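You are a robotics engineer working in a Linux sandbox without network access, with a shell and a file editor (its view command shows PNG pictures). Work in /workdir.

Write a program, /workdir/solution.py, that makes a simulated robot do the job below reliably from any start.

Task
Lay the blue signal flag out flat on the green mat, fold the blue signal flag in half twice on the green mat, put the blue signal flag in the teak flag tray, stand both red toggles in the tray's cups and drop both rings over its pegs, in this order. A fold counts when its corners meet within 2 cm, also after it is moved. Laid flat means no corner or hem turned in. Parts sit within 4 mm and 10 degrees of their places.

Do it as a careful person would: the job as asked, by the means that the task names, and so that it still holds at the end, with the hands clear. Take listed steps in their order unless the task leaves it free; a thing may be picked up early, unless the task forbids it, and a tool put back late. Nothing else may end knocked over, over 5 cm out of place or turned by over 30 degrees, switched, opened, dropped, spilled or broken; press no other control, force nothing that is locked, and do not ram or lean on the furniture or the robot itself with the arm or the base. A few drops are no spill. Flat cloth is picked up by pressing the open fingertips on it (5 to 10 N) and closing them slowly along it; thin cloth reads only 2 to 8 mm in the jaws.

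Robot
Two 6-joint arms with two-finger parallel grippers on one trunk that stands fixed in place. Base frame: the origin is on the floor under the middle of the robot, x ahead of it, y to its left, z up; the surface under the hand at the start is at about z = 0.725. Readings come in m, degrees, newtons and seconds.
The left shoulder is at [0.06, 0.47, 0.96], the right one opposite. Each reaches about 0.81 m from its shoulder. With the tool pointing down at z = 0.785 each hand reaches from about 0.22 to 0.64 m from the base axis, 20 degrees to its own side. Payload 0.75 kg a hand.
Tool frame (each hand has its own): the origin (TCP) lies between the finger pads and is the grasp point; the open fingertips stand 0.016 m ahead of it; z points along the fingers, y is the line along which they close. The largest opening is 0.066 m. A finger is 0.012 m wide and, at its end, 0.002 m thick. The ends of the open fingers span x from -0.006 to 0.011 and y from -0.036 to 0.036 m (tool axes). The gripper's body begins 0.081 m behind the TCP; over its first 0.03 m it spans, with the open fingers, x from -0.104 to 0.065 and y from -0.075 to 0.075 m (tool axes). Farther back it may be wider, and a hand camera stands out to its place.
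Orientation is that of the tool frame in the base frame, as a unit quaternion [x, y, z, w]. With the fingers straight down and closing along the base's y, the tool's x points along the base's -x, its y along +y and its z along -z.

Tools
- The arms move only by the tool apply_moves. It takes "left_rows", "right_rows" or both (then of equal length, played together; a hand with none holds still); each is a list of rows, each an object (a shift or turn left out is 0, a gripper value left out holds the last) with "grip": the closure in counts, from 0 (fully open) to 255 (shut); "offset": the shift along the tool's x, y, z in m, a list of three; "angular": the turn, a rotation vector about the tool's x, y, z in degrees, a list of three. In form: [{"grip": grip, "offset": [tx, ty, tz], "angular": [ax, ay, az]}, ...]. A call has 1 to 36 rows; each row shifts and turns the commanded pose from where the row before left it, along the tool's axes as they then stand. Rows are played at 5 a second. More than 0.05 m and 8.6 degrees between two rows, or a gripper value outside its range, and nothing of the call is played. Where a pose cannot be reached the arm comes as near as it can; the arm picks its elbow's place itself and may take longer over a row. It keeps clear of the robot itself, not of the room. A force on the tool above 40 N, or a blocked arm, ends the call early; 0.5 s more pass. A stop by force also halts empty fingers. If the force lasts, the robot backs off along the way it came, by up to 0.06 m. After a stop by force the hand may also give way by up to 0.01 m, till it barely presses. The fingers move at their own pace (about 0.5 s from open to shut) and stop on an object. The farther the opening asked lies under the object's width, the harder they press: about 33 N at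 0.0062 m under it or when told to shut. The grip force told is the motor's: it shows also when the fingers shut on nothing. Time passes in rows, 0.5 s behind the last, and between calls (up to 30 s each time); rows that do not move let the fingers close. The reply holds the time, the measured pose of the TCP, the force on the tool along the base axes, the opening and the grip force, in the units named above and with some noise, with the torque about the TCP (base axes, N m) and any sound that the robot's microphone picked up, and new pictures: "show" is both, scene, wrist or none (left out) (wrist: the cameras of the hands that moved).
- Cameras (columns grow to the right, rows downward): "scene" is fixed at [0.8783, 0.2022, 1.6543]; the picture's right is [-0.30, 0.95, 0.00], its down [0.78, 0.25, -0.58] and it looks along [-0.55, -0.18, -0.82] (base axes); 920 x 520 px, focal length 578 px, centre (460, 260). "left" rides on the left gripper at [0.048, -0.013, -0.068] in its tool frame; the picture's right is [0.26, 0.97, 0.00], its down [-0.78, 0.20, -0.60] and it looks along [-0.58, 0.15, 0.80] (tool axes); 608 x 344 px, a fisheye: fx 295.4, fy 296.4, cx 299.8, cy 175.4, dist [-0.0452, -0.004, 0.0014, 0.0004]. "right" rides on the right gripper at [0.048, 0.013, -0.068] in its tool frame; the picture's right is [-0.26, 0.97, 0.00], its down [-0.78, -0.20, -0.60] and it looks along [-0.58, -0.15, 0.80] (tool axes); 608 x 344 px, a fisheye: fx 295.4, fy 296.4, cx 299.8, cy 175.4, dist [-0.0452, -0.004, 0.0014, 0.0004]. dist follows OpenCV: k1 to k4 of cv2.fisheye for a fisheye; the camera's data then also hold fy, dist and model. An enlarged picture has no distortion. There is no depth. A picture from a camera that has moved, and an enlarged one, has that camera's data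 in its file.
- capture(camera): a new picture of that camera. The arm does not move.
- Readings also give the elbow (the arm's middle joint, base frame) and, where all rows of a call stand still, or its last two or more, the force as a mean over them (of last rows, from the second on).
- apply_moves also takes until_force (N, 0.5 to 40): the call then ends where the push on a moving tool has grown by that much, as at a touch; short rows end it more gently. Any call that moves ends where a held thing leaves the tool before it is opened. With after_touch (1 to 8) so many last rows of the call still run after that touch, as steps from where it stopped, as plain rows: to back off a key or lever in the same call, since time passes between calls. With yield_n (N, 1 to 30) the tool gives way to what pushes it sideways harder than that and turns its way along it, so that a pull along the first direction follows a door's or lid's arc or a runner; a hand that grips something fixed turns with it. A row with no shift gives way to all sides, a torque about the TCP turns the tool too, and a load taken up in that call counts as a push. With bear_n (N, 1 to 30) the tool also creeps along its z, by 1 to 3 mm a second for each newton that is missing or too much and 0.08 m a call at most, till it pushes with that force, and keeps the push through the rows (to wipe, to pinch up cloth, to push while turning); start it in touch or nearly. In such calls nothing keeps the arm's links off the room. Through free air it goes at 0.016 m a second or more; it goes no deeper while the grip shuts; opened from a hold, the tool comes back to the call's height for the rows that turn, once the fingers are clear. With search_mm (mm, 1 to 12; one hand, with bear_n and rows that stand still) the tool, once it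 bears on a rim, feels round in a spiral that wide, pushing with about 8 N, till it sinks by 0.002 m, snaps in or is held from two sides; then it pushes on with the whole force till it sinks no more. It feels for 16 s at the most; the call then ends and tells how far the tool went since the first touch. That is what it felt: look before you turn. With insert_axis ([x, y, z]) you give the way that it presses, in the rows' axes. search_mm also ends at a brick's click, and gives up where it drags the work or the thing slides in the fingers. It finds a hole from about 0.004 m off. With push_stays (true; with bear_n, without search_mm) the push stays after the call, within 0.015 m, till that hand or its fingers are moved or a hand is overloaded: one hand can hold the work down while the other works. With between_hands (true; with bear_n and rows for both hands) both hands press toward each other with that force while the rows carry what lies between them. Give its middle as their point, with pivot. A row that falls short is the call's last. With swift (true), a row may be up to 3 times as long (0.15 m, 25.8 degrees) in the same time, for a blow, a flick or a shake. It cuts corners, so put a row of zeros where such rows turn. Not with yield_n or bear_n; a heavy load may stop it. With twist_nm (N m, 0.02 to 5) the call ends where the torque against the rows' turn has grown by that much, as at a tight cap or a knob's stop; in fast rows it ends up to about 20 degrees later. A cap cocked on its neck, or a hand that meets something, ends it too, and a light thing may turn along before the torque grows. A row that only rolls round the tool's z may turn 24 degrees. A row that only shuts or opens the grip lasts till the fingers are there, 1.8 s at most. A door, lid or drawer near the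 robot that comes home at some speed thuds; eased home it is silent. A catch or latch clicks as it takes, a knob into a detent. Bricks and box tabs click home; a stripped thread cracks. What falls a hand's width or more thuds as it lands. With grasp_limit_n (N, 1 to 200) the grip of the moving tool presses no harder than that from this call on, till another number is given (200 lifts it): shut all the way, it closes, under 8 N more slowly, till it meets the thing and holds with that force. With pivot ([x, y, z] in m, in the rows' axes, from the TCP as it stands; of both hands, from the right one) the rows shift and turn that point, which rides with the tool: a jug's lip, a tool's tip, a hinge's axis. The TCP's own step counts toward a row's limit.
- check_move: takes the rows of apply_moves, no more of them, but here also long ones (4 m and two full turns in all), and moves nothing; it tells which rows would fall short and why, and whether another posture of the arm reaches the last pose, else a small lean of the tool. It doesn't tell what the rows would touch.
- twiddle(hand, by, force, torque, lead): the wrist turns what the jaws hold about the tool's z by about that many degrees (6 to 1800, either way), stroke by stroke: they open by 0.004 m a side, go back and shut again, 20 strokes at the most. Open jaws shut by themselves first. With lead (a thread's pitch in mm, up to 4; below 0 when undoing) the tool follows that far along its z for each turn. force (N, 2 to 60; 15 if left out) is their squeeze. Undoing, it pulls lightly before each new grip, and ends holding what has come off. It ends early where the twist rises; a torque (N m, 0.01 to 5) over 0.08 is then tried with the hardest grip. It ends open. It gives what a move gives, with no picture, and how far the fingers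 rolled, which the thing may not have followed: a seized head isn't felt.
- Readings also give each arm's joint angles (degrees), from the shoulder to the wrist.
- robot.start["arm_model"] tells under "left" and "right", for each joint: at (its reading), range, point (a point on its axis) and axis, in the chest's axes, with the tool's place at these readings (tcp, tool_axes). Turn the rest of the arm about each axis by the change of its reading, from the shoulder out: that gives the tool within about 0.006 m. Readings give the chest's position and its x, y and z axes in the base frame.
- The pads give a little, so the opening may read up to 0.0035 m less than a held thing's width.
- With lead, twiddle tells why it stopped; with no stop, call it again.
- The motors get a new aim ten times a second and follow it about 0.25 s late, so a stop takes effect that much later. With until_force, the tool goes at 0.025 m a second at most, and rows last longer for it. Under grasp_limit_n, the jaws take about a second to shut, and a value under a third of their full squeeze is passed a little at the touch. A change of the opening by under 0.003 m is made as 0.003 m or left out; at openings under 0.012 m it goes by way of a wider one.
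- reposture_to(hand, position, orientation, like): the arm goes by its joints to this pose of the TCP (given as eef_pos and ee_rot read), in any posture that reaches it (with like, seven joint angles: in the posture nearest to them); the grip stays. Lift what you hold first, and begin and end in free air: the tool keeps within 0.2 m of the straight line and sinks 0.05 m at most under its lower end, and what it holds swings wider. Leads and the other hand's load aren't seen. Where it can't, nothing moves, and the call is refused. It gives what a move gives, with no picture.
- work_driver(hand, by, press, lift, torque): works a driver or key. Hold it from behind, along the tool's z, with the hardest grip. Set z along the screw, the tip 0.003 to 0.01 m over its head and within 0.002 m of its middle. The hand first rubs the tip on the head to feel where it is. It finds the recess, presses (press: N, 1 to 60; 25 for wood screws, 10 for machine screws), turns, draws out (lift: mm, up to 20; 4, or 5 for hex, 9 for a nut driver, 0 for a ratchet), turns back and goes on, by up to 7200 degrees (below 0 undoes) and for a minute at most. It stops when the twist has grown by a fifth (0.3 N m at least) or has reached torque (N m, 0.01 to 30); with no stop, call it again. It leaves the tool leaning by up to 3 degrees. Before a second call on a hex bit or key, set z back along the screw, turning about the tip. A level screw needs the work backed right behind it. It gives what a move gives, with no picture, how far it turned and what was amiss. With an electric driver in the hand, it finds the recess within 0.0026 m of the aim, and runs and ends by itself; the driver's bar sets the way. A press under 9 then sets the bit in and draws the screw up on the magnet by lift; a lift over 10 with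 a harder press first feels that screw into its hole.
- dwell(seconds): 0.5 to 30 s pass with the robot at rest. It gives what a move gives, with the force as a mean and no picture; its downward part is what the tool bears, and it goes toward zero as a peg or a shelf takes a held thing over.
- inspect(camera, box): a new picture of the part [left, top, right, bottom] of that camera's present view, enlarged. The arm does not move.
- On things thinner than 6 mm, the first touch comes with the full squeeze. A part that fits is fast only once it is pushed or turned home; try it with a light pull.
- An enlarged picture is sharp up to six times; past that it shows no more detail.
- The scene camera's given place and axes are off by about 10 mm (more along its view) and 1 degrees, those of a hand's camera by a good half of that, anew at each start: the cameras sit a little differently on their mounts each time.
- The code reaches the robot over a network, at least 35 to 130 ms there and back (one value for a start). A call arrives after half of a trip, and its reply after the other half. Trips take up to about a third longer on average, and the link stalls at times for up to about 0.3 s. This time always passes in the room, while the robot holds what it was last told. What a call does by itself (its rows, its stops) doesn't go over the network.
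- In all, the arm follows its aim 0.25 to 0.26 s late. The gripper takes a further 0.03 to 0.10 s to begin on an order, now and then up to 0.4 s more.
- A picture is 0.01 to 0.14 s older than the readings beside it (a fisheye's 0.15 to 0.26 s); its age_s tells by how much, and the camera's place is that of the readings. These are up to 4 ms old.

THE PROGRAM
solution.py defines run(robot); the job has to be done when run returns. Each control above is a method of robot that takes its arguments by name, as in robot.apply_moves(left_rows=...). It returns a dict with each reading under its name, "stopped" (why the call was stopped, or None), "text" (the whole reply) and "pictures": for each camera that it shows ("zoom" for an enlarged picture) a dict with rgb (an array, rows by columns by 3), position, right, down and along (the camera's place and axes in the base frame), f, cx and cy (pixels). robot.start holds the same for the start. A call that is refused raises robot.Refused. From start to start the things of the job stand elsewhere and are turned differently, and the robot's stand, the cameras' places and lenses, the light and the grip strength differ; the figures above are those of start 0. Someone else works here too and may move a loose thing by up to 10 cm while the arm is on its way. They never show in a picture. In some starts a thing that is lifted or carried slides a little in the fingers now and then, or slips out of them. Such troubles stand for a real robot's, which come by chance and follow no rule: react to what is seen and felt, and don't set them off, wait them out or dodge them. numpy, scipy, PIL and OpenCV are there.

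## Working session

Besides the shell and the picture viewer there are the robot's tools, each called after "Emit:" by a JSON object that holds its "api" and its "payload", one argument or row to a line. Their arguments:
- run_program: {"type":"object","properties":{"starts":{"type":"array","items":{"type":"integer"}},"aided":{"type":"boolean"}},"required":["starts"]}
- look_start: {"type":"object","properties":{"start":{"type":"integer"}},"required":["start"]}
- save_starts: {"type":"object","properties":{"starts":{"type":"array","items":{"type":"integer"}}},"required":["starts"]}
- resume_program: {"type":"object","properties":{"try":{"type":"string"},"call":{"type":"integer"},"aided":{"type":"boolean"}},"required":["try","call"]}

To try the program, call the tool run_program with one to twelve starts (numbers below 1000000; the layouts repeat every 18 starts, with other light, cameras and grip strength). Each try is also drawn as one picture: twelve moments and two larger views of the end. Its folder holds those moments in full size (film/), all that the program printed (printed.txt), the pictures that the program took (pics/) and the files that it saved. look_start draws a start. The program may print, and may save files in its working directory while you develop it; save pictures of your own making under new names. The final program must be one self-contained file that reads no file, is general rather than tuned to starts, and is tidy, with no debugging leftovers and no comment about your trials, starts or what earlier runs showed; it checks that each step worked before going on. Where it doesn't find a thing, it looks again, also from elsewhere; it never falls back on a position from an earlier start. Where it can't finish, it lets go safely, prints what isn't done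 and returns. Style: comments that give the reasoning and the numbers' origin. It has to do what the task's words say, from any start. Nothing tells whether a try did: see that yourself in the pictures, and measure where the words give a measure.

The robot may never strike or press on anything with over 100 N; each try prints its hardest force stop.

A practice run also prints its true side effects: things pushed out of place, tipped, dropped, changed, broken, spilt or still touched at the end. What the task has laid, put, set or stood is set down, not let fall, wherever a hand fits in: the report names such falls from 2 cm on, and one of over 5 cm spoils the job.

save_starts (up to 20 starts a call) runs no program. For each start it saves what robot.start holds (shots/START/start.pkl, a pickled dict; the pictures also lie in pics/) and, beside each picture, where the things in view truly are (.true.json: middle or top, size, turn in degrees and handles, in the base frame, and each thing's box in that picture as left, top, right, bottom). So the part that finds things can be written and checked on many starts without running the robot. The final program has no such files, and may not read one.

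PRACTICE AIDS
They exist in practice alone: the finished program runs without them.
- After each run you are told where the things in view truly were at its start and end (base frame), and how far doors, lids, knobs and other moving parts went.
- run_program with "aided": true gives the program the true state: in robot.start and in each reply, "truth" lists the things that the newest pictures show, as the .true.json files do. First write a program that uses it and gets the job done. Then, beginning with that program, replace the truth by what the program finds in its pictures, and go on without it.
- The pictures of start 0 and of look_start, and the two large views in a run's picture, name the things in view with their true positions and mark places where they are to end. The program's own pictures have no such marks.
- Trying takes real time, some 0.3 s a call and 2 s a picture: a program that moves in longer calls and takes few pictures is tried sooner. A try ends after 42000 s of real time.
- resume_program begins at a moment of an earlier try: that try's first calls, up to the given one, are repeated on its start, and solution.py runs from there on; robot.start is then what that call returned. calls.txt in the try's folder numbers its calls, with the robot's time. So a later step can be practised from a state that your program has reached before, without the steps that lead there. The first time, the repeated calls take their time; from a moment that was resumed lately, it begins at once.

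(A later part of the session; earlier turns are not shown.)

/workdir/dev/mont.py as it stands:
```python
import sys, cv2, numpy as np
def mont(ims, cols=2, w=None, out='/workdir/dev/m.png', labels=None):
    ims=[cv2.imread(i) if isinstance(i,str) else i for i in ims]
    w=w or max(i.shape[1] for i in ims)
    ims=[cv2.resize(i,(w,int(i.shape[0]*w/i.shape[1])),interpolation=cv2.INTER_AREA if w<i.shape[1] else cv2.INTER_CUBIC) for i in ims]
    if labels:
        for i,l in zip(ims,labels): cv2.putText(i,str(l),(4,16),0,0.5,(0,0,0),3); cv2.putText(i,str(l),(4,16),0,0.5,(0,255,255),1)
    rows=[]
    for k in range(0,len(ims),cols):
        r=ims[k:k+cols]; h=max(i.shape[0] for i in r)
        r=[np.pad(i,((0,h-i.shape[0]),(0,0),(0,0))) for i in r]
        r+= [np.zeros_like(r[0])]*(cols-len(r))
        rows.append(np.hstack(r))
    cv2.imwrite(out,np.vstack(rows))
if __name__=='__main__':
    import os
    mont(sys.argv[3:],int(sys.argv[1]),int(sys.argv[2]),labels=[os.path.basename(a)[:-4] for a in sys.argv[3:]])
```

```bash
cd /workdir && ls -la . src dev runs | head -100 && cat src/00_head.py src/10_geom.py
```

```text
.:
total 68
drwxr-xr-x  8 agent agent  4096 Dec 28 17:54 .
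drwxr-xr-x 22 root  root   4096 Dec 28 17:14 ..
drwxr-xr-x  3 agent agent  4096 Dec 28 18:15 dev
drwxr-xr-x  2 agent agent  4096 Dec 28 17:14 pics
drwxr-xr-x 14 agent agent  4096 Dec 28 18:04 runs
drwxr-xr-x 20 agent agent  4096 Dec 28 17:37 shots
-rw-r--r--  1 agent agent 33739 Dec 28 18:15 solution.py
drwxr-xr-x  2 agent agent  4096 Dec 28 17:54 src
drwxr-xr-x  3 agent agent  4096 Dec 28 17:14 start0

dev:
total 16796
drwxr-xr-x 3 agent agent    4096 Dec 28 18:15 .
drwxr-xr-x 8 agent agent    4096 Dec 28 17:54 ..
drwxr-xr-x 2 agent agent    4096 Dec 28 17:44 __pycache__
-rw-r--r-- 1 agent agent     395 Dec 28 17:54 build.py
-rw-r--r-- 1 agent agent 2376948 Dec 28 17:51 cal1.pkl
-rw-r--r-- 1 agent agent    1014 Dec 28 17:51 cal1.py
-rw-r--r-- 1 agent agent    2172 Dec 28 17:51 cal2.py
-rw-r--r-- 1 agent agent     953 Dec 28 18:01 cal3.py
-rw-r--r-- 1 agent agent    1082 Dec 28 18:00 cal4.py
-rw-r--r-- 1 agent agent     936 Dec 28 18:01 cal5.py
-rw-r--r-- 1 agent agent    1832 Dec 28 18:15 devtools.py
-rw-r--r-- 1 agent agent    1895 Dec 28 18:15 fake.py
-rwxr-xr-x 1 agent agent     218 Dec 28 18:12 last.sh
-rw-r--r-- 1 agent agent 2016983 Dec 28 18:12 m.png
-rw-r--r-- 1 agent agent     924 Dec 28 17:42 mont.py
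-rw-r--r-- 1 agent agent     294 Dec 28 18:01 replay.py
-rw-r--r-- 1 agent agent     687 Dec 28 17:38 sheet.py
-rw-r--r-- 1 agent agent 4330225 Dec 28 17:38 sheet0.png
-rw-r--r-- 1 agent agent 4008407 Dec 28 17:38 sheet1.png
-rw-r--r-- 1 agent agent 4336131 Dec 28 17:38 sheet2.png
-rw-r--r-- 1 agent agent   26884 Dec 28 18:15 sol.py
-rw-r--r-- 1 agent agent    1285 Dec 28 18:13 stiff.py
-rw-r--r-- 1 agent agent    3434 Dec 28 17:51 vis.py
-rw-r--r-- 1 agent agent     379 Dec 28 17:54 x1.py
-rw-r--r-- 1 agent agent    1634 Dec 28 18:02 x2.py
-rw-r--r-- 1 agent agent    5019 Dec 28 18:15 x3.py
-rw-r--r-- 1 agent agent    3272 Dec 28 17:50 xlib.py

runs:
total 56
drwxr-xr-x 14 agent agent 4096 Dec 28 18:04 .
drwxr-xr-x  8 agent agent 4096 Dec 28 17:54 ..
drwxr-xr-x  4 agent agent 4096 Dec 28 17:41 002_start0
drwxr-xr-x  4 agent agent 4096 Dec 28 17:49 003_start0
drwxr-xr-x  4 agent agent 4096 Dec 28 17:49 003_start11
drwxr-xr-x  4 agent agent 4096 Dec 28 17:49 003_start3
drwxr-xr-x  4 agent agent 4096 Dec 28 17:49 003_start9
drwxr-xr-x  4 agent agent 4096 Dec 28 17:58 004_start0
drwxr-xr-x  4 agent agent 4096 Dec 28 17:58 004_start10
drwxr-xr-x  4 agent agent 4096 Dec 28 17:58 004_start12
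drwxr-xr-x  4 agent agent 4096 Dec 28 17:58 004_start14
drwxr-xr-x  4 agent agent 4096 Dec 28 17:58 004_start5
drwxr-xr-x  4 agent agent 4096 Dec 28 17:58 004_start7
drwxr-xr-x  4 agent agent 4096 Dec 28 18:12 005_start0

src:
total 40
drwxr-xr-x 2 agent agent  4096 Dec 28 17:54 .
drwxr-xr-x 8 agent agent  4096 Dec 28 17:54 ..
-rw-r--r-- 1 agent agent   681 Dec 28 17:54 00_head.py
-rw-r--r-- 1 agent agent  7089 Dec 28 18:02 10_geom.py
-rw-r--r-- 1 agent agent 10978 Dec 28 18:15 20_arm.py
-rw-r--r-- 1 agent agent  8130 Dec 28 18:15 30_calib.py
"""Spread and fold the signal flag, stow it in the tray, then stow toggles and rings."""
import itertools

import cv2
import numpy as np
from scipy import ndimage
from scipy.optimize import least_squares
from scipy.spatial.transform import Rotation

TABLE = 0.725                      # height of the table top, from the job sheet
MAT = np.array([0.38, 0.46])       # the green mat, measured: depth and width
TIP = 0.016                        # the fingertips stand this far ahead of the TCP
JAW = 0.066                        # largest opening
UP = np.array([0.0, 0.0, 1.0])


class Trouble(Exception):
    """A step did not work and the program has no further way to try it."""
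# ---------------------------------------------------------------- geometry

def unit(v):
    v = np.asarray(v, float)
    return v / (np.linalg.norm(v, axis=-1, keepdims=True) + 1e-12)


def turn(rotvec):
    return cv2.Rodrigues(np.asarray(rotvec, float))[0]


def rotvec(R):
    return Rotation.from_matrix(R).as_rotvec()


def frame(R, p):
    T = np.eye(4)
    T[:3, :3], T[:3, 3] = R, p
    return T


def inverse(T):
    return frame(T[:3, :3].T, -T[:3, :3].T @ T[:3, 3])


def apply(T, points):
    return np.asarray(points, float) @ T[:3, :3].T + T[:3, 3]


def nudge(six):
    """A small rigid motion: rotation vector, then shift."""
    return frame(turn(six[:3]), six[3:])


def shifted(T, shift):
    return frame(T[:3, :3], T[:3, 3] + shift)


def between(A, B, s):
    """The pose a share s of the way from A to B."""
    R = A[:3, :3] @ turn(s * rotvec(A[:3, :3].T @ B[:3, :3]))
    return frame(R, (1 - s) * A[:3, 3] + s * B[:3, 3])


def heading(degrees):
    a = np.radians(degrees)
    return np.array([np.cos(a), np.sin(a), 0.0])


def bearing(v):
    return np.degrees(np.arctan2(v[1], v[0]))


def wrapped(degrees, period=360.0):
    return (degrees + period / 2) % period - period / 2


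def at(xy, z):
    return np.array([xy[0], xy[1], z], float)


def attitude(yaw, lean=0.0, roll=0.0):
    """Tool axes for fingers that point down and lean toward the bearing yaw.

    The jaws close square to that bearing, and the hand camera looks along it.
    """
    fingers_down = np.diag([-1.0, 1.0, -1.0])
    return Rotation.from_euler("ZYX", [yaw, -lean, roll], degrees=True).as_matrix() @ fingers_down


def tips_at(point, R):
    """The tool pose that puts the middle of the fingertips on a point."""
    return frame(R, np.asarray(point, float) - TIP * R[:, 2])


def tips_of(T):
    return T[:3, 3] + TIP * T[:3, 2]


# ---------------------------------------------------------------- pictures

class View:
    """A picture with its lens and the camera's calibrated pose."""

    def __init__(self, picture, owner, joints=None):
        self.rgb = (np.asarray(picture["rgb"]) * owner.balance).astype(np.float32)
        self.focal = np.array([picture["f"], picture.get("fy", picture["f"])])
        self.centre = np.array([picture["cx"], picture["cy"]]) - 0.5
        self.dist = picture["dist"] if picture.get("model") == "fisheye" else None
        u, _, v = np.linalg.svd(np.array([picture[k] for k in ("right", "down", "along")]).T)
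        self.told = frame(u @ v, picture["position"])
        self.owner, self.joints = owner, joints
        self.place()

    def place(self):
        self.pose = self.owner.camera_pose(self.told, self.joints)
        self.eye = self.pose[:3, 3]

    def _bend(self, angle):
        return 1 + sum(k * angle ** (2 * i + 2) for i, k in enumerate(self.dist))

    def own_rays(self, pixels):
        xy = (np.asarray(pixels, float) - self.centre) / self.focal
        if self.dist is None:
            return unit(np.concatenate([xy, np.ones_like(xy[..., :1])], -1))
        angle = bent = np.linalg.norm(xy, axis=-1, keepdims=True)
        for _ in range(8):
            angle = bent / self._bend(angle)
        return np.concatenate([unit(xy) * np.sin(angle), np.cos(angle)], -1)

    def rays(self, pixels):
        return self.own_rays(pixels) @ self.pose[:3, :3].T

    def on_level(self, pixels, z):
        d = self.rays(pixels)
        return self.eye + d * (z - self.eye[2]) / np.minimum(d[..., 2:], -1e-3)

    def pixels(self, points):
        c = apply(inverse(self.pose), points)
        if self.dist is None:
            return c[..., :2] / np.maximum(c[..., 2:], 1e-3) * self.focal + self.centre
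        angle = np.arctan2(np.linalg.norm(c[..., :2], axis=-1, keepdims=True), c[..., 2:])
        return unit(c[..., :2]) * angle * self._bend(angle) * self.focal + self.centre

    def shows(self, points, margin=0):
        p = self.pixels(points)
        size = np.array(self.rgb.shape[1::-1])
        return np.all((p >= margin) & (p <= size - 1 - margin), axis=-1)


class Plan:
    """A picture redrawn as seen from straight above, on the level z."""

    def __init__(self, view, middle, half, z, step=0.001):
        self.step, self.z = step, z
        self.origin = np.asarray(middle[:2], float) - half
        n = np.round(2 * np.broadcast_to(half, 2) / step).astype(int) + 1
        grid = np.stack(np.meshgrid(np.arange(n[0]), np.arange(n[1])), -1)
        self.points = self.world(grid)
        p = view.pixels(self.points).astype(np.float32)
        self.rgb = cv2.remap(view.rgb, p[..., 0], p[..., 1], cv2.INTER_LINEAR)

    def world(self, cells):
        xy = np.asarray(cells, float) * self.step + self.origin
        return np.concatenate([xy, np.full_like(xy[..., :1], self.z)], -1)

    def cells(self, points):
        return (np.asarray(points, float)[..., :2] - self.origin) / self.step


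def sample(image, pixels):
    """Bilinear values of an image at pixel positions."""
    where = [pixels[..., 1], pixels[..., 0]]
    if image.ndim == 2:
        return ndimage.map_coordinates(image, where, order=1, mode="nearest")
    return np.stack([sample(image[..., k], pixels) for k in range(image.shape[2])], -1)


def smooth(rgb, sigma=1.0):
    return cv2.GaussianBlur(rgb.astype(np.float32), (0, 0), sigma)


def edges(grey, least):
    """Sub-pixel edge points of a smooth image, with normals toward the brighter side."""
    gx, gy = cv2.Sobel(grey, cv2.CV_32F, 1, 0) / 8, cv2.Sobel(grey, cv2.CV_32F, 0, 1) / 8
    slope = np.hypot(gx, gy)
    v, u = np.nonzero(slope > least)
    p, n, here = np.c_[u, v].astype(float), unit(np.c_[gx[v, u], gy[v, u]]), slope[v, u]
    a, b = sample(slope, p - n), sample(slope, p + n)
    crest = (here >= a) & (here > b)
    p += n * (0.5 * (a - b) / np.minimum(a + b - 2 * here, -1e-6))[:, None]
    return p[crest], n[crest]


def blobs(mask, least=1):
    """The connected parts of a mask with at least so many pixels, largest first."""
    _, labels, stats, _ = cv2.connectedComponentsWithStats(mask.astype(np.uint8))
    area = stats[:, cv2.CC_STAT_AREA]
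    return [labels == i for i in np.argsort(-area) if i > 0 and area[i] >= least]


def disc(radius):
    return cv2.getStructuringElement(cv2.MORPH_ELLIPSE, (2 * radius + 1, 2 * radius + 1))


def opened(mask, radius):
    return cv2.morphologyEx(mask.astype(np.uint8), cv2.MORPH_OPEN, disc(radius)) > 0


def closed(mask, radius):
    return cv2.morphologyEx(mask.astype(np.uint8), cv2.MORPH_CLOSE, disc(radius)) > 0


def grown(mask, radius):
    return cv2.dilate(mask.astype(np.uint8), disc(radius)) > 0


def channels(rgb):
    return np.moveaxis(np.asarray(rgb, np.float32) + 1, -1, 0)


# Colours are told by ratios of the channels, which hold under any brightness.
def is_green(rgb):
    r, g, b = channels(rgb)
    return (g > 1.15 * r) & (g > 1.08 * b) & (g > 30)


def is_blue(rgb):
    r, g, b = channels(rgb)
    return (b > 1.9 * r) & (b > 1.5 * g) & (b > 40)


def is_red(rgb):
    r, g, b = channels(rgb)
    return (r > 2.0 * g) & (r > 1.8 * b) & (g < 1.45 * b + 6) & (r > 50)
```

```bash
cd /workdir && cat src/20_arm.py
```

```text
# ---------------------------------------------------------------- arms and cameras

HAND = 0.2      # from the wrist's centre to the TCP, as in the arm model
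# How far each joint trails its command through friction, measured in free air.
STICTION = np.radians([0.17, 0.9, 0.5, 0.3, 0.5, 0.35])


class SceneCamera:
    name = "scene"

    def __init__(self):
        self.mount, self.balance = np.zeros(6), np.ones(3)

    def camera_pose(self, told, joints):
        return told @ nudge(self.mount)


class Arm:
    """One arm: its kinematics, its calibration and the pose last commanded.

    The readings come from the motors, so the true pose is that of joints which
    stand off by small constant angles. All callers work in true poses.
    """

    def __init__(self, name, start):
        self.name, self.side = name, 1 if name == "left" else -1
        model = start["arm_model"][name]
        self.real = [j for j, axis in enumerate(model["axis"]) if np.any(axis)]
        chest = frame(np.array(start["chest axes"]).T, start["chest position"])
        self.axes = unit(np.array(model["axis"])[self.real] @ chest[:3, :3].T)
        self.points = apply(chest, np.array(model["point"])[self.real])
        self.zero = np.radians(model["at"])[self.real]
        self.limits = np.radians(model["range"])[self.real]
        u, _, v = np.linalg.svd(np.array(model["tool_axes"]).T)
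        self.home = chest @ frame(u @ v, model["tcp"])
        self.shoulder = self.points[1]
        self.offsets, self.mount, self.balance = np.zeros(6), np.zeros(6), np.ones(3)
        self.joints = self.zero
        self.read(start)
        self.command, self.grip = self.joints, 0.0

    def read(self, reply):
        def get(key):
            return reply[f"{self.name}_{key}"]
        self.told = frame(Rotation.from_quat(get("ee_rot")).as_matrix(), get("eef_pos"))
        # The pose is read more finely than the joint angles, so these are refined from it.
        self.joints = self.solve(self.told, np.radians(get("joint angles"))[self.real])[0]
        self.width, self.force = get("grip_width"), np.array(get("ft_force"))

    def chain(self, q):
        """Tool pose, joint axes and a point on each axis at the joint angles q."""
        T, axes, points = np.eye(4), [], []
        for axis, point, angle in zip(self.axes, self.points, q - self.zero):
            axes.append(T[:3, :3] @ axis)
            points.append(T[:3, :3] @ point + T[:3, 3])
            R = turn(axis * angle)
            T = T @ frame(R, point - R @ point)
        return T @ self.home, np.array(axes), np.array(points)

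    def solve(self, goal, q=None):
        """Joint angles for a tool pose by damped Newton steps, and whether they reach it."""
        q = np.array(self.joints if q is None else q)
        for _ in range(60):
            T, axes, points = self.chain(q)
            # The hand's length weighs turns against shifts.
            miss = np.r_[goal[:3, 3] - T[:3, 3], HAND * rotvec(goal[:3, :3] @ T[:3, :3].T)]
            if np.linalg.norm(miss) < 5e-5:
                return q, True
            J = np.c_[np.cross(axes, T[:3, 3] - points), HAND * axes].T
            step = np.linalg.solve(J.T @ J + 1e-5 * np.eye(6), J.T @ miss)
            q = np.clip(q + step * min(1, 0.3 / np.abs(step).max()), *self.limits.T)
        return q, False

    def posture(self, goal):
        """The usual joint angles (elbow up, wrist bent down) for a pose, or None."""
        azimuth = self.outward(goal[:3, 3] - HAND * goal[:3, 2])
        roll = wrapped(bearing(goal[:3, 1]) - 90 - azimuth)
        q, reached = self.solve(goal, np.radians([-self.side * azimuth, 20, 100, 0, 60,
                                                  self.side * roll]))
        return q if reached else None

    def error(self, q):
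        """What turns a pose as read at the joint angles q into the true one."""
        return self.chain(q + self.offsets)[0] @ inverse(self.chain(q)[0])

    def camera_pose(self, told, joints):
        return self.error(joints) @ told @ nudge(self.mount)

    @property
    def pose(self):
        return self.chain(self.joints + self.offsets)[0]

    def outward(self, point):
        return bearing(np.asarray(point)[:2] - self.shoulder[:2])

    def stretch(self, goal):
        """Distance from shoulder to wrist; the arm is straight at 0.606 m."""
        return np.linalg.norm(goal[:3, 3] - HAND * goal[:3, 2] - self.shoulder)

    def line(self, goals, counts):
        """Joint angles (as read) along straight lines through true poses."""
        q, last, track = self.joints + self.offsets, self.pose, []
        for goal, n in zip(goals, counts):
            for i in range(n):
                q = self.solve(between(last, goal, (i + 1) / n), q)[0]
                track.append(q - self.offsets)
            last = goal
        return track

    def commands(self, track):
        """Joint commands for a track: each joint is led by as much as friction holds it back."""
        lead, last, out = self.command - self.joints, self.joints, []
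        for q in track:
            lead = np.clip(lead + 6 * (q - last), -STICTION, STICTION)
            out.append(q + lead)
            last = q
        return out

    def reckon(self, track):
        """Correct the command, which the robot does not report, after a move in free air.

        Pressing and stops shift it, but a joint that has just moved trails it by its stiction.
        """
        lead = self.command - self.joints
        lately = track[-1] - track[max(len(track) - 4, 0)]
        lead = np.where(np.abs(lately) > 1.5 * STICTION, np.sign(lately) * STICTION, lead)
        self.command = self.joints + np.clip(lead, -2 * STICTION, 2 * STICTION)


class Rig:
    """Both arms and the three cameras behind the robot's calls."""

    def __init__(self, robot):
        self.robot = robot
        self.left, self.right = self.arms = [Arm(n, robot.start) for n in ("left", "right")]
        self.scene = SceneCamera()
        self.reply = robot.start

    def look(self, camera, box=None):
        if box is None:
            picture = self.robot.capture(camera=camera.name)["pictures"][camera.name]
        else:
            box = [int(round(b)) for b in box]
            picture = self.robot.inspect(camera=camera.name, box=box)["pictures"]["zoom"]
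        return View(picture, camera, getattr(camera, "joints", None))

    def play(self, commands, grips=None, **options):
        """Send each arm through its list of joint commands, one row each."""
        rows = {arm: [] for arm in commands}
        for k in range(len(next(iter(commands.values())))):
            ends = {arm: (arm.chain(arm.command)[0], arm.chain(c[k])[0]) for arm, c in commands.items()}
            # A row may shift by 0.05 m and turn by 8.6 degrees; longer ones are split.
            n = max(count_rows(A, B, 0.049, 0.148) for A, B in ends.values())
            for arm, (A, B) in ends.items():
                arm.command = commands[arm][k]
                for i in range(n):
                    step = inverse(between(A, B, i / n)) @ between(A, B, (i + 1) / n)
                    rows[arm].append({"offset": step[:3, 3].round(6).tolist(),
                                      "angular": np.degrees(rotvec(step[:3, :3])).round(4).tolist()})
                    if grips and arm in grips:
                        arm.grip = rows[arm][-1]["grip"] = float(grips[arm][k])
        for first in range(0, len(rows[arm]), 36):
            part = {a.name + "_rows": r[first:first + 36] for a, r in rows.items()}
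            self.reply = self.robot.apply_moves(**part, **options)
            for arm in self.arms:
                arm.read(self.reply)
            if self.reply["stopped"]:
                for arm in commands:
                    arm.command = arm.joints
                break
        return self.reply

    def run(self, tracks, rest=0, free=True, jaws=None, **options):
        """Follow joint tracks, while the jaws go evenly to the given openings."""
        count = len(next(iter(tracks.values())))
        grips = {arm: np.linspace(arm.grip, 255 * (1 - width / JAW), count + 1)[1:]
                 for arm, width in (jaws or {}).items()}
        commands = {arm: arm.commands(track) for arm, track in tracks.items()}
        starts = {arm: arm.joints for arm in tracks}
        reply = self.play({arm: c + c[-1:] * rest for arm, c in commands.items()},
                          {arm: np.r_[g, [g[-1]] * rest] for arm, g in grips.items()}, **options)
        if free and not reply["stopped"] and "bear_n" not in options:
            for arm, track in tracks.items():
                arm.reckon([starts[arm]] + track)
        return reply

    def move(self, paths, speed=0.15, **options):
        """Move on straight lines through true poses, the arms in step; speed is in m/s."""
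        paths = {arm: p if isinstance(p, list) else [p] for arm, p in paths.items()}
        counts = np.max([[count_rows(A, B, speed / 5, 0.13) for A, B in zip([arm.pose] + p, p)]
                         for arm, p in paths.items()], axis=0)
        return self.run({arm: arm.line(p, counts) for arm, p in paths.items()}, **options)

    def settle(self, goals, within=0.001, tries=6, level=False):
        """Work off what is left between the hands and their goals; level: sideways only."""
        for _ in range(tries):
            commands = {}
            for arm, goal in goals.items():
                miss = (tips_of(goal) - tips_of(arm.pose)) * [1, 1, 0.3 if level else 1]
                twist = rotvec(goal[:3, :3] @ arm.pose[:3, :3].T)
                log('  settle',arm.name[0],(miss*1000).round(1),np.degrees(twist).round(1))
                if np.linalg.norm(miss) > within or np.linalg.norm(twist) > 0.02:
                    step = arm.line([goal], [1])[0] - arm.joints
                    lead = arm.command - arm.joints
                    # A joint that has to turn back is first freed of most of its old lead.
                    back = (np.abs(step) > 0.15 * STICTION) & (lead * np.sign(step) < 0.5 * STICTION)
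                    lead = np.where(back, 0.5 * STICTION * np.sign(step), lead)
                    commands[arm] = [arm.joints + lead + step]
            if not commands:
                return True
            self.play(commands)
        return False

    def hold(self, arms, rows, jaws=None, **options):
        """Stand still for so many rows, while the jaws go to the given openings."""
        grips = {arm: np.linspace(arm.grip, 255 * (1 - width / JAW), rows + 1)[1:]
                 for arm, width in (jaws or {}).items()}
        return self.play({arm: [arm.command] * rows for arm in arms}, grips, **options)


def count_rows(A, B, shift, twist):
    """How many rows lead from one pose to another within these steps."""
    return int(np.ceil(max(np.linalg.norm(B[:3, 3] - A[:3, 3]) / shift,
                           np.linalg.norm(rotvec(A[:3, :3].T @ B[:3, :3])) / twist, 1)))
```

```bash
cd /workdir && cat src/30_calib.py dev/devtools.py dev/x3.py dev/last.sh dev/build.py
```

```text
# ---------------------------------------------------------------- calibration on the mat

# The corner of each open fingertip that is nearest to the hand camera, in tool axes.
TIP_CORNERS = np.array([[0.0085, -0.0334, TIP], [0.0085, 0.0334, TIP]])


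class Mat:
    """The mat's rectangle: middle x, y and turn. Its axes are ahead and to the left."""

    def __init__(self, x, y, yaw):
        self.place = np.array([x, y, yaw], float)

    @property
    def pose(self):
        return frame(turn(UP * self.place[2]), at(self.place, TABLE))

    @property
    def corners(self):
        signs = np.array([[-1, -1], [1, -1], [1, 1], [-1, 1]])
        return apply(self.pose, np.c_[signs * MAT / 2, np.zeros(4)])


def find_mat(view):
    """The mat as the smallest rectangle round its green, or None."""
    plan = Plan(view, (0.5, 0.0), np.array([0.35, 0.6]), TABLE, 0.003)
    rgb = smooth(plan.rgb)
    parts = blobs(closed(opened(is_green(rgb), 1) | is_blue(rgb), 3))
    if not parts:
        return None
    green = plan.points[parts[0] & is_green(rgb)][:, :2].astype(np.float32)
    if len(green) < 1000:
        return None
    middle, size, angle = cv2.minAreaRect(green)
    if np.abs(np.sort(size) - MAT).max() > 0.06:
        return None
    return Mat(*middle, np.radians(wrapped(angle + (90 if size[0] > size[1] else 0), 180)))


class MatEdges:
    """The points of one picture where green borders on the grey table."""

    def __init__(self, view):
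        self.view = view
        rgb = smooth(view.rgb)
        p, n = edges(rgb[..., 0] + rgb[..., 2], 5)
        inside, outside = sample(rgb, p - 3.5 * n) + 1, sample(rgb, p + 3.5 * n) + 1
        # The table is 1.44 times as bright as the mat in green, and a further 1.23 and
        # 1.19 times in red and blue, whatever the camera's colour cast.
        gain = outside / inside
        gain[:, ::2] /= gain[:, 1:2]
        keep = np.all(np.abs(gain - [1.24, 1.46, 1.19]) < [0.11, 0.22, 0.08], axis=1)
        self.p, self.n, self.table = p[keep][::3], n[keep][::3], outside[keep][::3]
        self.rays = view.own_rays(self.p)
        self.side = np.full(len(self.p), -1)

    def angles(self, corners):
        """The angle by which each point's ray misses each side of the mat."""
        a = apply(inverse(self.view.pose), corners)
        return self.rays @ unit(np.cross(a, np.roll(a, -1, 0))).T

    def match(self, corners, tolerance):
        """Give each point the side of the mat that it runs along, if it is near enough."""
        here, out, along = (self.view.on_level(self.p + d, TABLE)
                            for d in (0, self.n, self.n[:, ::-1] * [-1, 1]))
        sides = np.roll(corners, -1, 0) - corners
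        reach = (here @ sides.T - np.sum(corners * sides, 1)) / np.sum(sides ** 2, 1)
        fits = ((np.abs(unit(along - here) @ unit(sides).T) > 0.93) & (np.abs(reach - 0.5) < 0.6)
                & ((out - here) @ np.cross(sides, UP).T > 0))
        miss = np.where(fits, np.abs(self.angles(corners)), np.inf)
        self.side = np.where(miss.min(1, initial=np.inf) < tolerance, miss.argmin(1), -1)

    def misses(self, corners):
        used = self.side >= 0
        return self.angles(corners)[used, self.side[used]] * 300       # in pixels of a hand camera


def fit_line(points):
    """A line through 2-D points as (normal, offset)."""
    middle = points.mean(0)
    normal = np.linalg.svd(points - middle, full_matrices=False)[2][1]
    return normal, normal @ middle


def find_fingertips(views):
    """Pixels of the two fingertip corners, and the mask of the open fingers.

    Over pictures from several poses only the fingers stay black throughout.
    """
    value = smooth(np.max([v.rgb for v in views], axis=0).max(2), 0.8)
    dark, light = np.percentile(value, 15), np.percentile(value[:100, 200:400], 10)
    black = value < (dark + light) / 2
    rim, normal = edges(value, 8)
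    rim = rim[sample(value, rim - 3 * normal) < (dark + light) / 2]
    tips = []
    # The fingers reach in from both sides; their corners are the extremes up and inward.
    for inward, columns in ((1, slice(120, 300)), (-1, slice(300, 490))):
        window = np.zeros_like(black)
        window[:, columns] = opened(black, 1)[:, columns]
        fingers = blobs(window, 2000)
        if not fingers:
            return None, black
        p = np.argwhere(fingers[0])[:, ::-1]
        way = unit([0.6 * inward, -1])
        corner = p[np.argmax(p @ way)]
        off = rim - corner
        near = np.abs(np.linalg.norm(off, axis=1) - 9) < 5
        flank = off @ [way[1], -way[0]] > 0
        if min(np.sum(near & flank), np.sum(near & ~flank)) < 5:
            return None, black
        normals, offsets = zip(fit_line(rim[near & flank]), fit_line(rim[near & ~flank]))
        tips.append(np.linalg.solve(normals, offsets))
    return np.array(tips), black


def adjust(rig, mat, seen, fingertips):
    """Fit the mat's place, the joint offsets and the camera mounts to all that was seen."""
    # Each unknown with how far it is expected to be off (m and radians); the
    # figures for joints and mounts follow the robot's data sheet.
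    hand_mount = [0.012] * 3 + [0.006] * 3
    unknowns = [(mat, "place", [1.0] * 3), (rig.scene, "mount", [0.02] * 3 + [0.012] * 3)]
    for arm in rig.arms:
        unknowns += [(arm, "offsets", [0.015] * 3 + [0.04] * 3), (arm, "mount", hand_mount)]
    spread = np.concatenate([s for _, _, s in unknowns])
    guess = np.r_[mat.place, np.zeros(len(spread) - 3)]

    def misses(x):
        rest = x * spread + guess
        for owner, name, s in unknowns:
            setattr(owner, name, rest[:len(s)])
            rest = rest[len(s):]
        corners, out = mat.corners, [x]
        for e in seen:
            e.view.place()
            # Play in the joints moves a whole picture, so its points count as a few only.
            out.append(e.misses(corners) * 0.5)
        for view, tool, pixels in fingertips:
            camera = inverse(tool) @ view.told @ nudge(view.owner.mount)
            ahead = unit(apply(inverse(camera), TIP_CORNERS))
            out.append(np.tile((ahead - view.own_rays(pixels)).ravel() * 300, 4))
        return np.concatenate(out)

    x = (np.concatenate([getattr(o, n) for o, n, _ in unknowns]) - guess) / spread
    for tolerance in (0.16, 0.06, 0.02, 0.008):
        misses(x)
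        for e in seen:
            e.match(mat.corners, tolerance)
        x = least_squares(misses, x, loss="soft_l1", x_scale="jac", max_nfev=12).x
    misses(x)


# Poses from which the left hand looks at the mat (the right one mirrors them):
# x, y from the mat's middle line, z, yaw, lean, roll. They differ in every joint,
# so that each joint's offset shows, and they span the places where the hand works.
CALIBRATION_POSES = [
    (0.32, 0.17, 1.00, -10, -15, 0),
    (0.29, 0.16, 0.85, 20, -5, -15),
    (0.30, 0.20, 0.84, -40, 20, 5),
    (0.42, 0.18, 0.85, -125, 0, 0),
    (0.42, 0.21, 0.96, -95, -10, -10),
    (0.45, 0.36, 0.90, -115, 5, 15),
    (0.30, 0.38, 0.85, -65, 10, -10),
]


def calibrate(rig):
    """Find the mat, and with it the true poses of both hands and of all cameras."""
    scene = View(rig.robot.start["pictures"]["scene"], rig.scene)
    mat = find_mat(scene)
    seen, fingertips = [MatEdges(scene)], []
    for x, y, z, yaw, lean, roll in CALIBRATION_POSES:
        poses = {arm: frame(attitude(arm.side * yaw, lean, arm.side * roll),
                            [x, mat.place[1] + arm.side * y, z]) for arm in rig.arms}
        reply = rig.move(poses, 0.23, rest=2, show="wrist")
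        seen += [MatEdges(View(reply["pictures"][arm.name], arm, arm.joints)) for arm in rig.arms]
    for arm in rig.arms:
        views = [e.view for e in seen if e.view.owner is arm]
        pixels, arm.fingers = find_fingertips(views)
        fingertips.append((views[-1], arm.told, pixels))
    adjust(rig, mat, seen, fingertips)
    for camera in [rig.scene] + rig.arms:
        table = np.vstack([e.table[e.side >= 0] for e in seen if e.view.owner is camera])
        camera.balance = np.median(table[:, 1:2] / table, axis=0)
    return mat
import pickle, os, time, traceback
np.set_printoptions(suppress=True,linewidth=200,precision=4)
_f=open("log.txt","w")
def log(*a):
    _f.write(" ".join(str(i) for i in a)+"\n"); _f.flush()
def thing(r,name): return [t for t in r.get('truth',[]) if t['name']==name]
def logflag(rig,tag=''):
    f=thing(rig.reply,'blue signal flag')
    if f: f=f[0]; log('   flag',tag,f['own_corners'],'open',f['lies_open'],'top',f['top_z'])
    return f
def logarm(rig,tag,goals=None):
    for a in goals or rig.arms:
        log(f"{tag:9s}{a.name[0]} t{rig.reply['t']:.1f} tip",tips_of(a.pose).round(4),'err',((tips_of(a.pose)-tips_of(goals[a]))*1000).round(1) if goals else '','F',a.force,'w',a.width,rig.reply[a.name+'_grasp_force'],rig.reply['stopped'] or '')
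def save_cal(rig,mat,name='cal.pkl'):
    pickle.dump(dict(bal=[c.balance for c in [rig.scene]+rig.arms],fingers=[a.fingers for a in rig.arms],mat=mat.place,scene=rig.scene.mount,arms={a.name:(a.offsets,a.mount,a.command,a.grip) for a in rig.arms}),open(name,'wb'))
def load_cal(rig,name,cmd=False):
    d=pickle.load(open(name,'rb')); rig.scene.mount=d['scene']
    for c,b in zip([rig.scene]+rig.arms,d['bal']): c.balance=b
    for a,f in zip(rig.arms,d['fingers']): a.fingers=f
    for a in rig.arms:
        a.offsets,a.mount=d['arms'][a.name][:2]
        if cmd: a.command,a.grip=d['arms'][a.name][2:]
    return Mat(*d['mat'])

_n=[0]
def snap(rig,tag,c=(0.42,0.02),half=0.26,z=TABLE):
    P=rig.scene_view.pixels(np.array([[c[0]+a*half*0.8,c[1]+b*half,z] for a in(-1,1) for b in(-1,1)]))
    v=rig.look(rig.scene,np.r_[np.maximum(P.min(0),0),np.minimum(P.max(0),[919,519])])
    keep(v,tag); return v
def keep(v,tag):
    _n[0]+=1; cv2.imwrite(f's{_n[0]:02d}_{tag}.jpg',np.clip(v.rgb[...,::-1],0,255).astype(np.uint8))
START=int(os.getcwd().split('start')[-1].split('_')[0])
V=START//18
def corners(rig,off): return np.c_[np.array(thing(rig.reply,'blue signal flag')[0]['own_corners'])[:,:2]+off,np.full(4,TABLE)]
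def press(rig,G,w,force=7):
    up={a:shifted(T,UP*0.035) for a,T in G.items()}
    rig.move(up,0.22,jaws={a:w for a in G}); logarm(rig,'above',up)
    dn={a:shifted(T,UP*0.002) for a,T in G.items()}
    rig.move(dn,0.06,free=False); logarm(rig,'down',dn)
    rig.hold(list(G),4,bear_n=force); logarm(rig,'bear',G)
def slide(rig,shifts,n,**k):
    "relative, keeps the press"
    C={}
    for a,(d,rot) in shifts.items():
        T0=a.chain(a.command)[0]; T1=tips_at(tips_of(T0)+d,turn(UP*rot)@T0[:3,:3]); q=a.command; C[a]=[]
        for i in range(n): q=a.solve(between(T0,T1,(i+1)/n),q)[0]; C[a].append(q)
    w=k.pop('w',None)
    return rig.play(C,None if w is None else {a:np.linspace(a.grip,255*(1-w/JAW),n+1)[1:] for a in C},**k)
def run(robot):
    rig=Rig(robot); L,R=rig.arms
    mat=calibrate(rig); save_cal(rig,mat); rig.scene_view=View(robot.start['pictures']['scene'],rig.scene)
    off=mat.place[:2]-thing(robot.start,'green mat')[0]['top'][:2]; log('V',V,'mat',mat.place,off)
    C=corners(rig,off); my=mat.place[1]
    eL=unit(C[3]-C[0]); eR=unit(C[2]-C[1])
    pL=C[0]+0.12*eL+0.012*np.cross(eL,UP); pR=C[1]+0.14*eR-0.02*np.cross(eR,UP)
    G={L:tips_at(pL,attitude(bearing(eL)-90,20)),R:tips_at(pR,attitude(bearing(eR)+90,20))}
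    rig.move({a:shifted(T,UP*0.08) for a,T in G.items()},0.22)
    press(rig,G,JAW,force=[7,5,9][V%3])
    W=0.38
    dL=np.array([0,my+W/2-0.012-pL[1],0]); dR=np.array([0,my-W/2+0.02-pR[1],0])
    slide(rig,{L:(dL,-np.radians(bearing(eL))),R:(dR,-np.radians(bearing(eR)))},10,bear_n=[7,5,9][V%3]); logarm(rig,'drag'); logflag(rig)
    for i in range(2):
        slide(rig,{L:(np.array([0,0.006,0]),0),R:(np.array([0,-0.006,0]),0)},2,bear_n=[7,5,9][V%3]); logarm(rig,'drag'); logflag(rig)
    G={a:shifted(a.pose,UP*0.06) for a in rig.arms}; rig.move(G); logarm(rig,'up',G); logflag(rig,'FLAT'); snap(rig,'flat')
    # fold 1
    ang,w,endlean,h=[(0,.03,0,.12),(45,.03,0,.12),(90,.03,0,.12),(0,.02,0,.12),(45,.02,0,.12),(90,.02,0,.12),(0,.045,0,.12),(45,.045,0,.12),(0,.03,35,.12),(45,.03,35,.12),(90,.03,35,.12),(45,.03,35,.08)][V%12]
    C=corners(rig,off); G={};U={};tg={}
    for a,c,n in ((L,C[3],C[0]),(R,C[2],C[1])):
        u=np.array([-np.sin(np.radians(ang)),-a.side*np.cos(np.radians(ang)),0]); U[a]=u
        outer=c+np.array([-0.011,-a.side*0.011,0]); inner=outer+w*u
        G[a]=tips_at(outer+u*w/2,attitude(-a.side*ang,15))
        tg[a]=n+(inner-c)*[-1,1,0]
    rig.move({a:shifted(T,UP*0.06) for a,T in G.items()},0.22)
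    press(rig,G,w); keep(rig.look(L),'Lpress')
    slide(rig,{a:(U[a]*w/2,0) for a in G},5,w=0,bear_n=7); logarm(rig,'shut'); logflag(rig); 
    P={}
    for a in G:
        p0=tips_of(a.pose);R0=a.pose[:3,:3];R1=turn([0,-np.radians(endlean),0])@attitude(-a.side*ang,0); P[a]=[]
        for s in np.linspace(0,1,11)[1:]:
            p=p0+(tg[a]-p0)*(1-np.cos(np.pi*s))/2+UP*(h*np.sin(np.pi*s)+0.014*s)
            P[a].append(tips_at(p,between(frame(R0,p),frame(R1,p),s)[:3,:3]))
    rig.move({a:P[a][:2] for a in G},0.1); logarm(rig,'lift',{a:P[a][1] for a in G}); logflag(rig)
    rig.move({a:P[a][2:5] for a in G},0.1); logflag(rig); snap(rig,'apex')
    rig.move({a:P[a][5:] for a in G},0.1); logarm(rig,'laid',{a:P[a][-1] for a in G}); logflag(rig); keep(rig.look(L),'Llaid')
    rig.hold(list(G),3,jaws={a:0.03 for a in G}); logflag(rig)
    rig.move({a:shifted(a.pose,UP*0.1+[0,a.side*0.03,0]) for a in G}); logflag(rig,'FOLD1'); snap(rig,'fold1')
    # fold 2
    ang,w,along=[(0,.03,.5),(90,.03,.5),(0,.045,.5),(90,.045,.5),(0,.066,.5),(90,.066,.5),(0,.03,.15),(90,.03,.15),(0,.045,.15),(90,.045,.2),(45,.045,.15),(90,.066,.3)][(V*5)%12]
    log('fold2',ang,w,along)
    rig.move({R:frame(attitude(0),[0.3,-0.4,0.95])},0.22)
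    C=corners(rig,off); x0=max(C[0][0],C[3][0]); yl=min(C[0][1],C[3][1]); yr=(C[1][1]+C[2][1])/2
    u=np.array([np.sin(np.radians(ang)),-np.cos(np.radians(ang)),0])
    mid=np.array([x0+along*0.145,yl-0.013,TABLE])+np.array([0,u[1]*w/2,0])
    G={L:tips_at(mid,attitude(-ang if ang!=45 else 45,10))}
    rig.move({a:shifted(T,UP*0.07) for a,T in G.items()},0.22)
    press(rig,G,w,force=8); keep(rig.look(L),'Lpress2')
    slide(rig,{L:(np.array([0,u[1]*w/2,0]),0)},6,w=0,bear_n=8); logarm(rig,'shut',G); logflag(rig)
    p0=tips_of(L.pose);R0=L.pose[:3,:3]; t=np.array([p0[0],yr+(yl-p0[1]),TABLE]); R1=turn([-np.radians(25),0,0])@attitude(-ang if ang!=45 else 45,0); P=[]
    for s in np.linspace(0,1,11)[1:]:
        p=p0+(t-p0)*(1-np.cos(np.pi*s))/2+UP*(0.14*np.sin(np.pi*s)+0.025*s)
        P.append(tips_at(p,between(frame(R0,p),frame(R1,p),s)[:3,:3]))
    rig.move({L:P[:4]},0.1); logflag(rig); snap(rig,'apex2')
    rig.move({L:P[4:]},0.1); logarm(rig,'laid',{L:P[-1]}); logflag(rig)
    rig.hold([L],3,jaws={L:0.03})
    rig.move({L:[shifted(L.pose,UP*0.08),shifted(L.pose,[0,0.2,0.2])]},0.2); logflag(rig,'FOLD2'); snap(rig,'fold2',(0.36,-0.05),0.2)
#!/bin/bash
# last.sh cols width : montage of the newest run's snaps, and its log
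D=$(ls -dt /workdir/runs/*/ | head -1); echo $D; cat $D/log.txt | cut -c1-220; python3 /workdir/dev/mont.py ${1:-3} ${2:-560} $D/s*.jpg
"""build.py [experiment.py]: solution.py = src/*.py (+ dev helpers + experiment)"""
import sys,glob
s='\n\n'.join(open(f).read() for f in sorted(glob.glob('/workdir/src/*.py')))
open('/workdir/dev/sol.py','w').write(s)
if len(sys.argv)>1: s+='\n\n'+open('/workdir/dev/devtools.py').read()+'\n\n'+open(sys.argv[1]).read()
open('/workdir/solution.py','w').write(s)
compile(s,'solution.py','exec')
```

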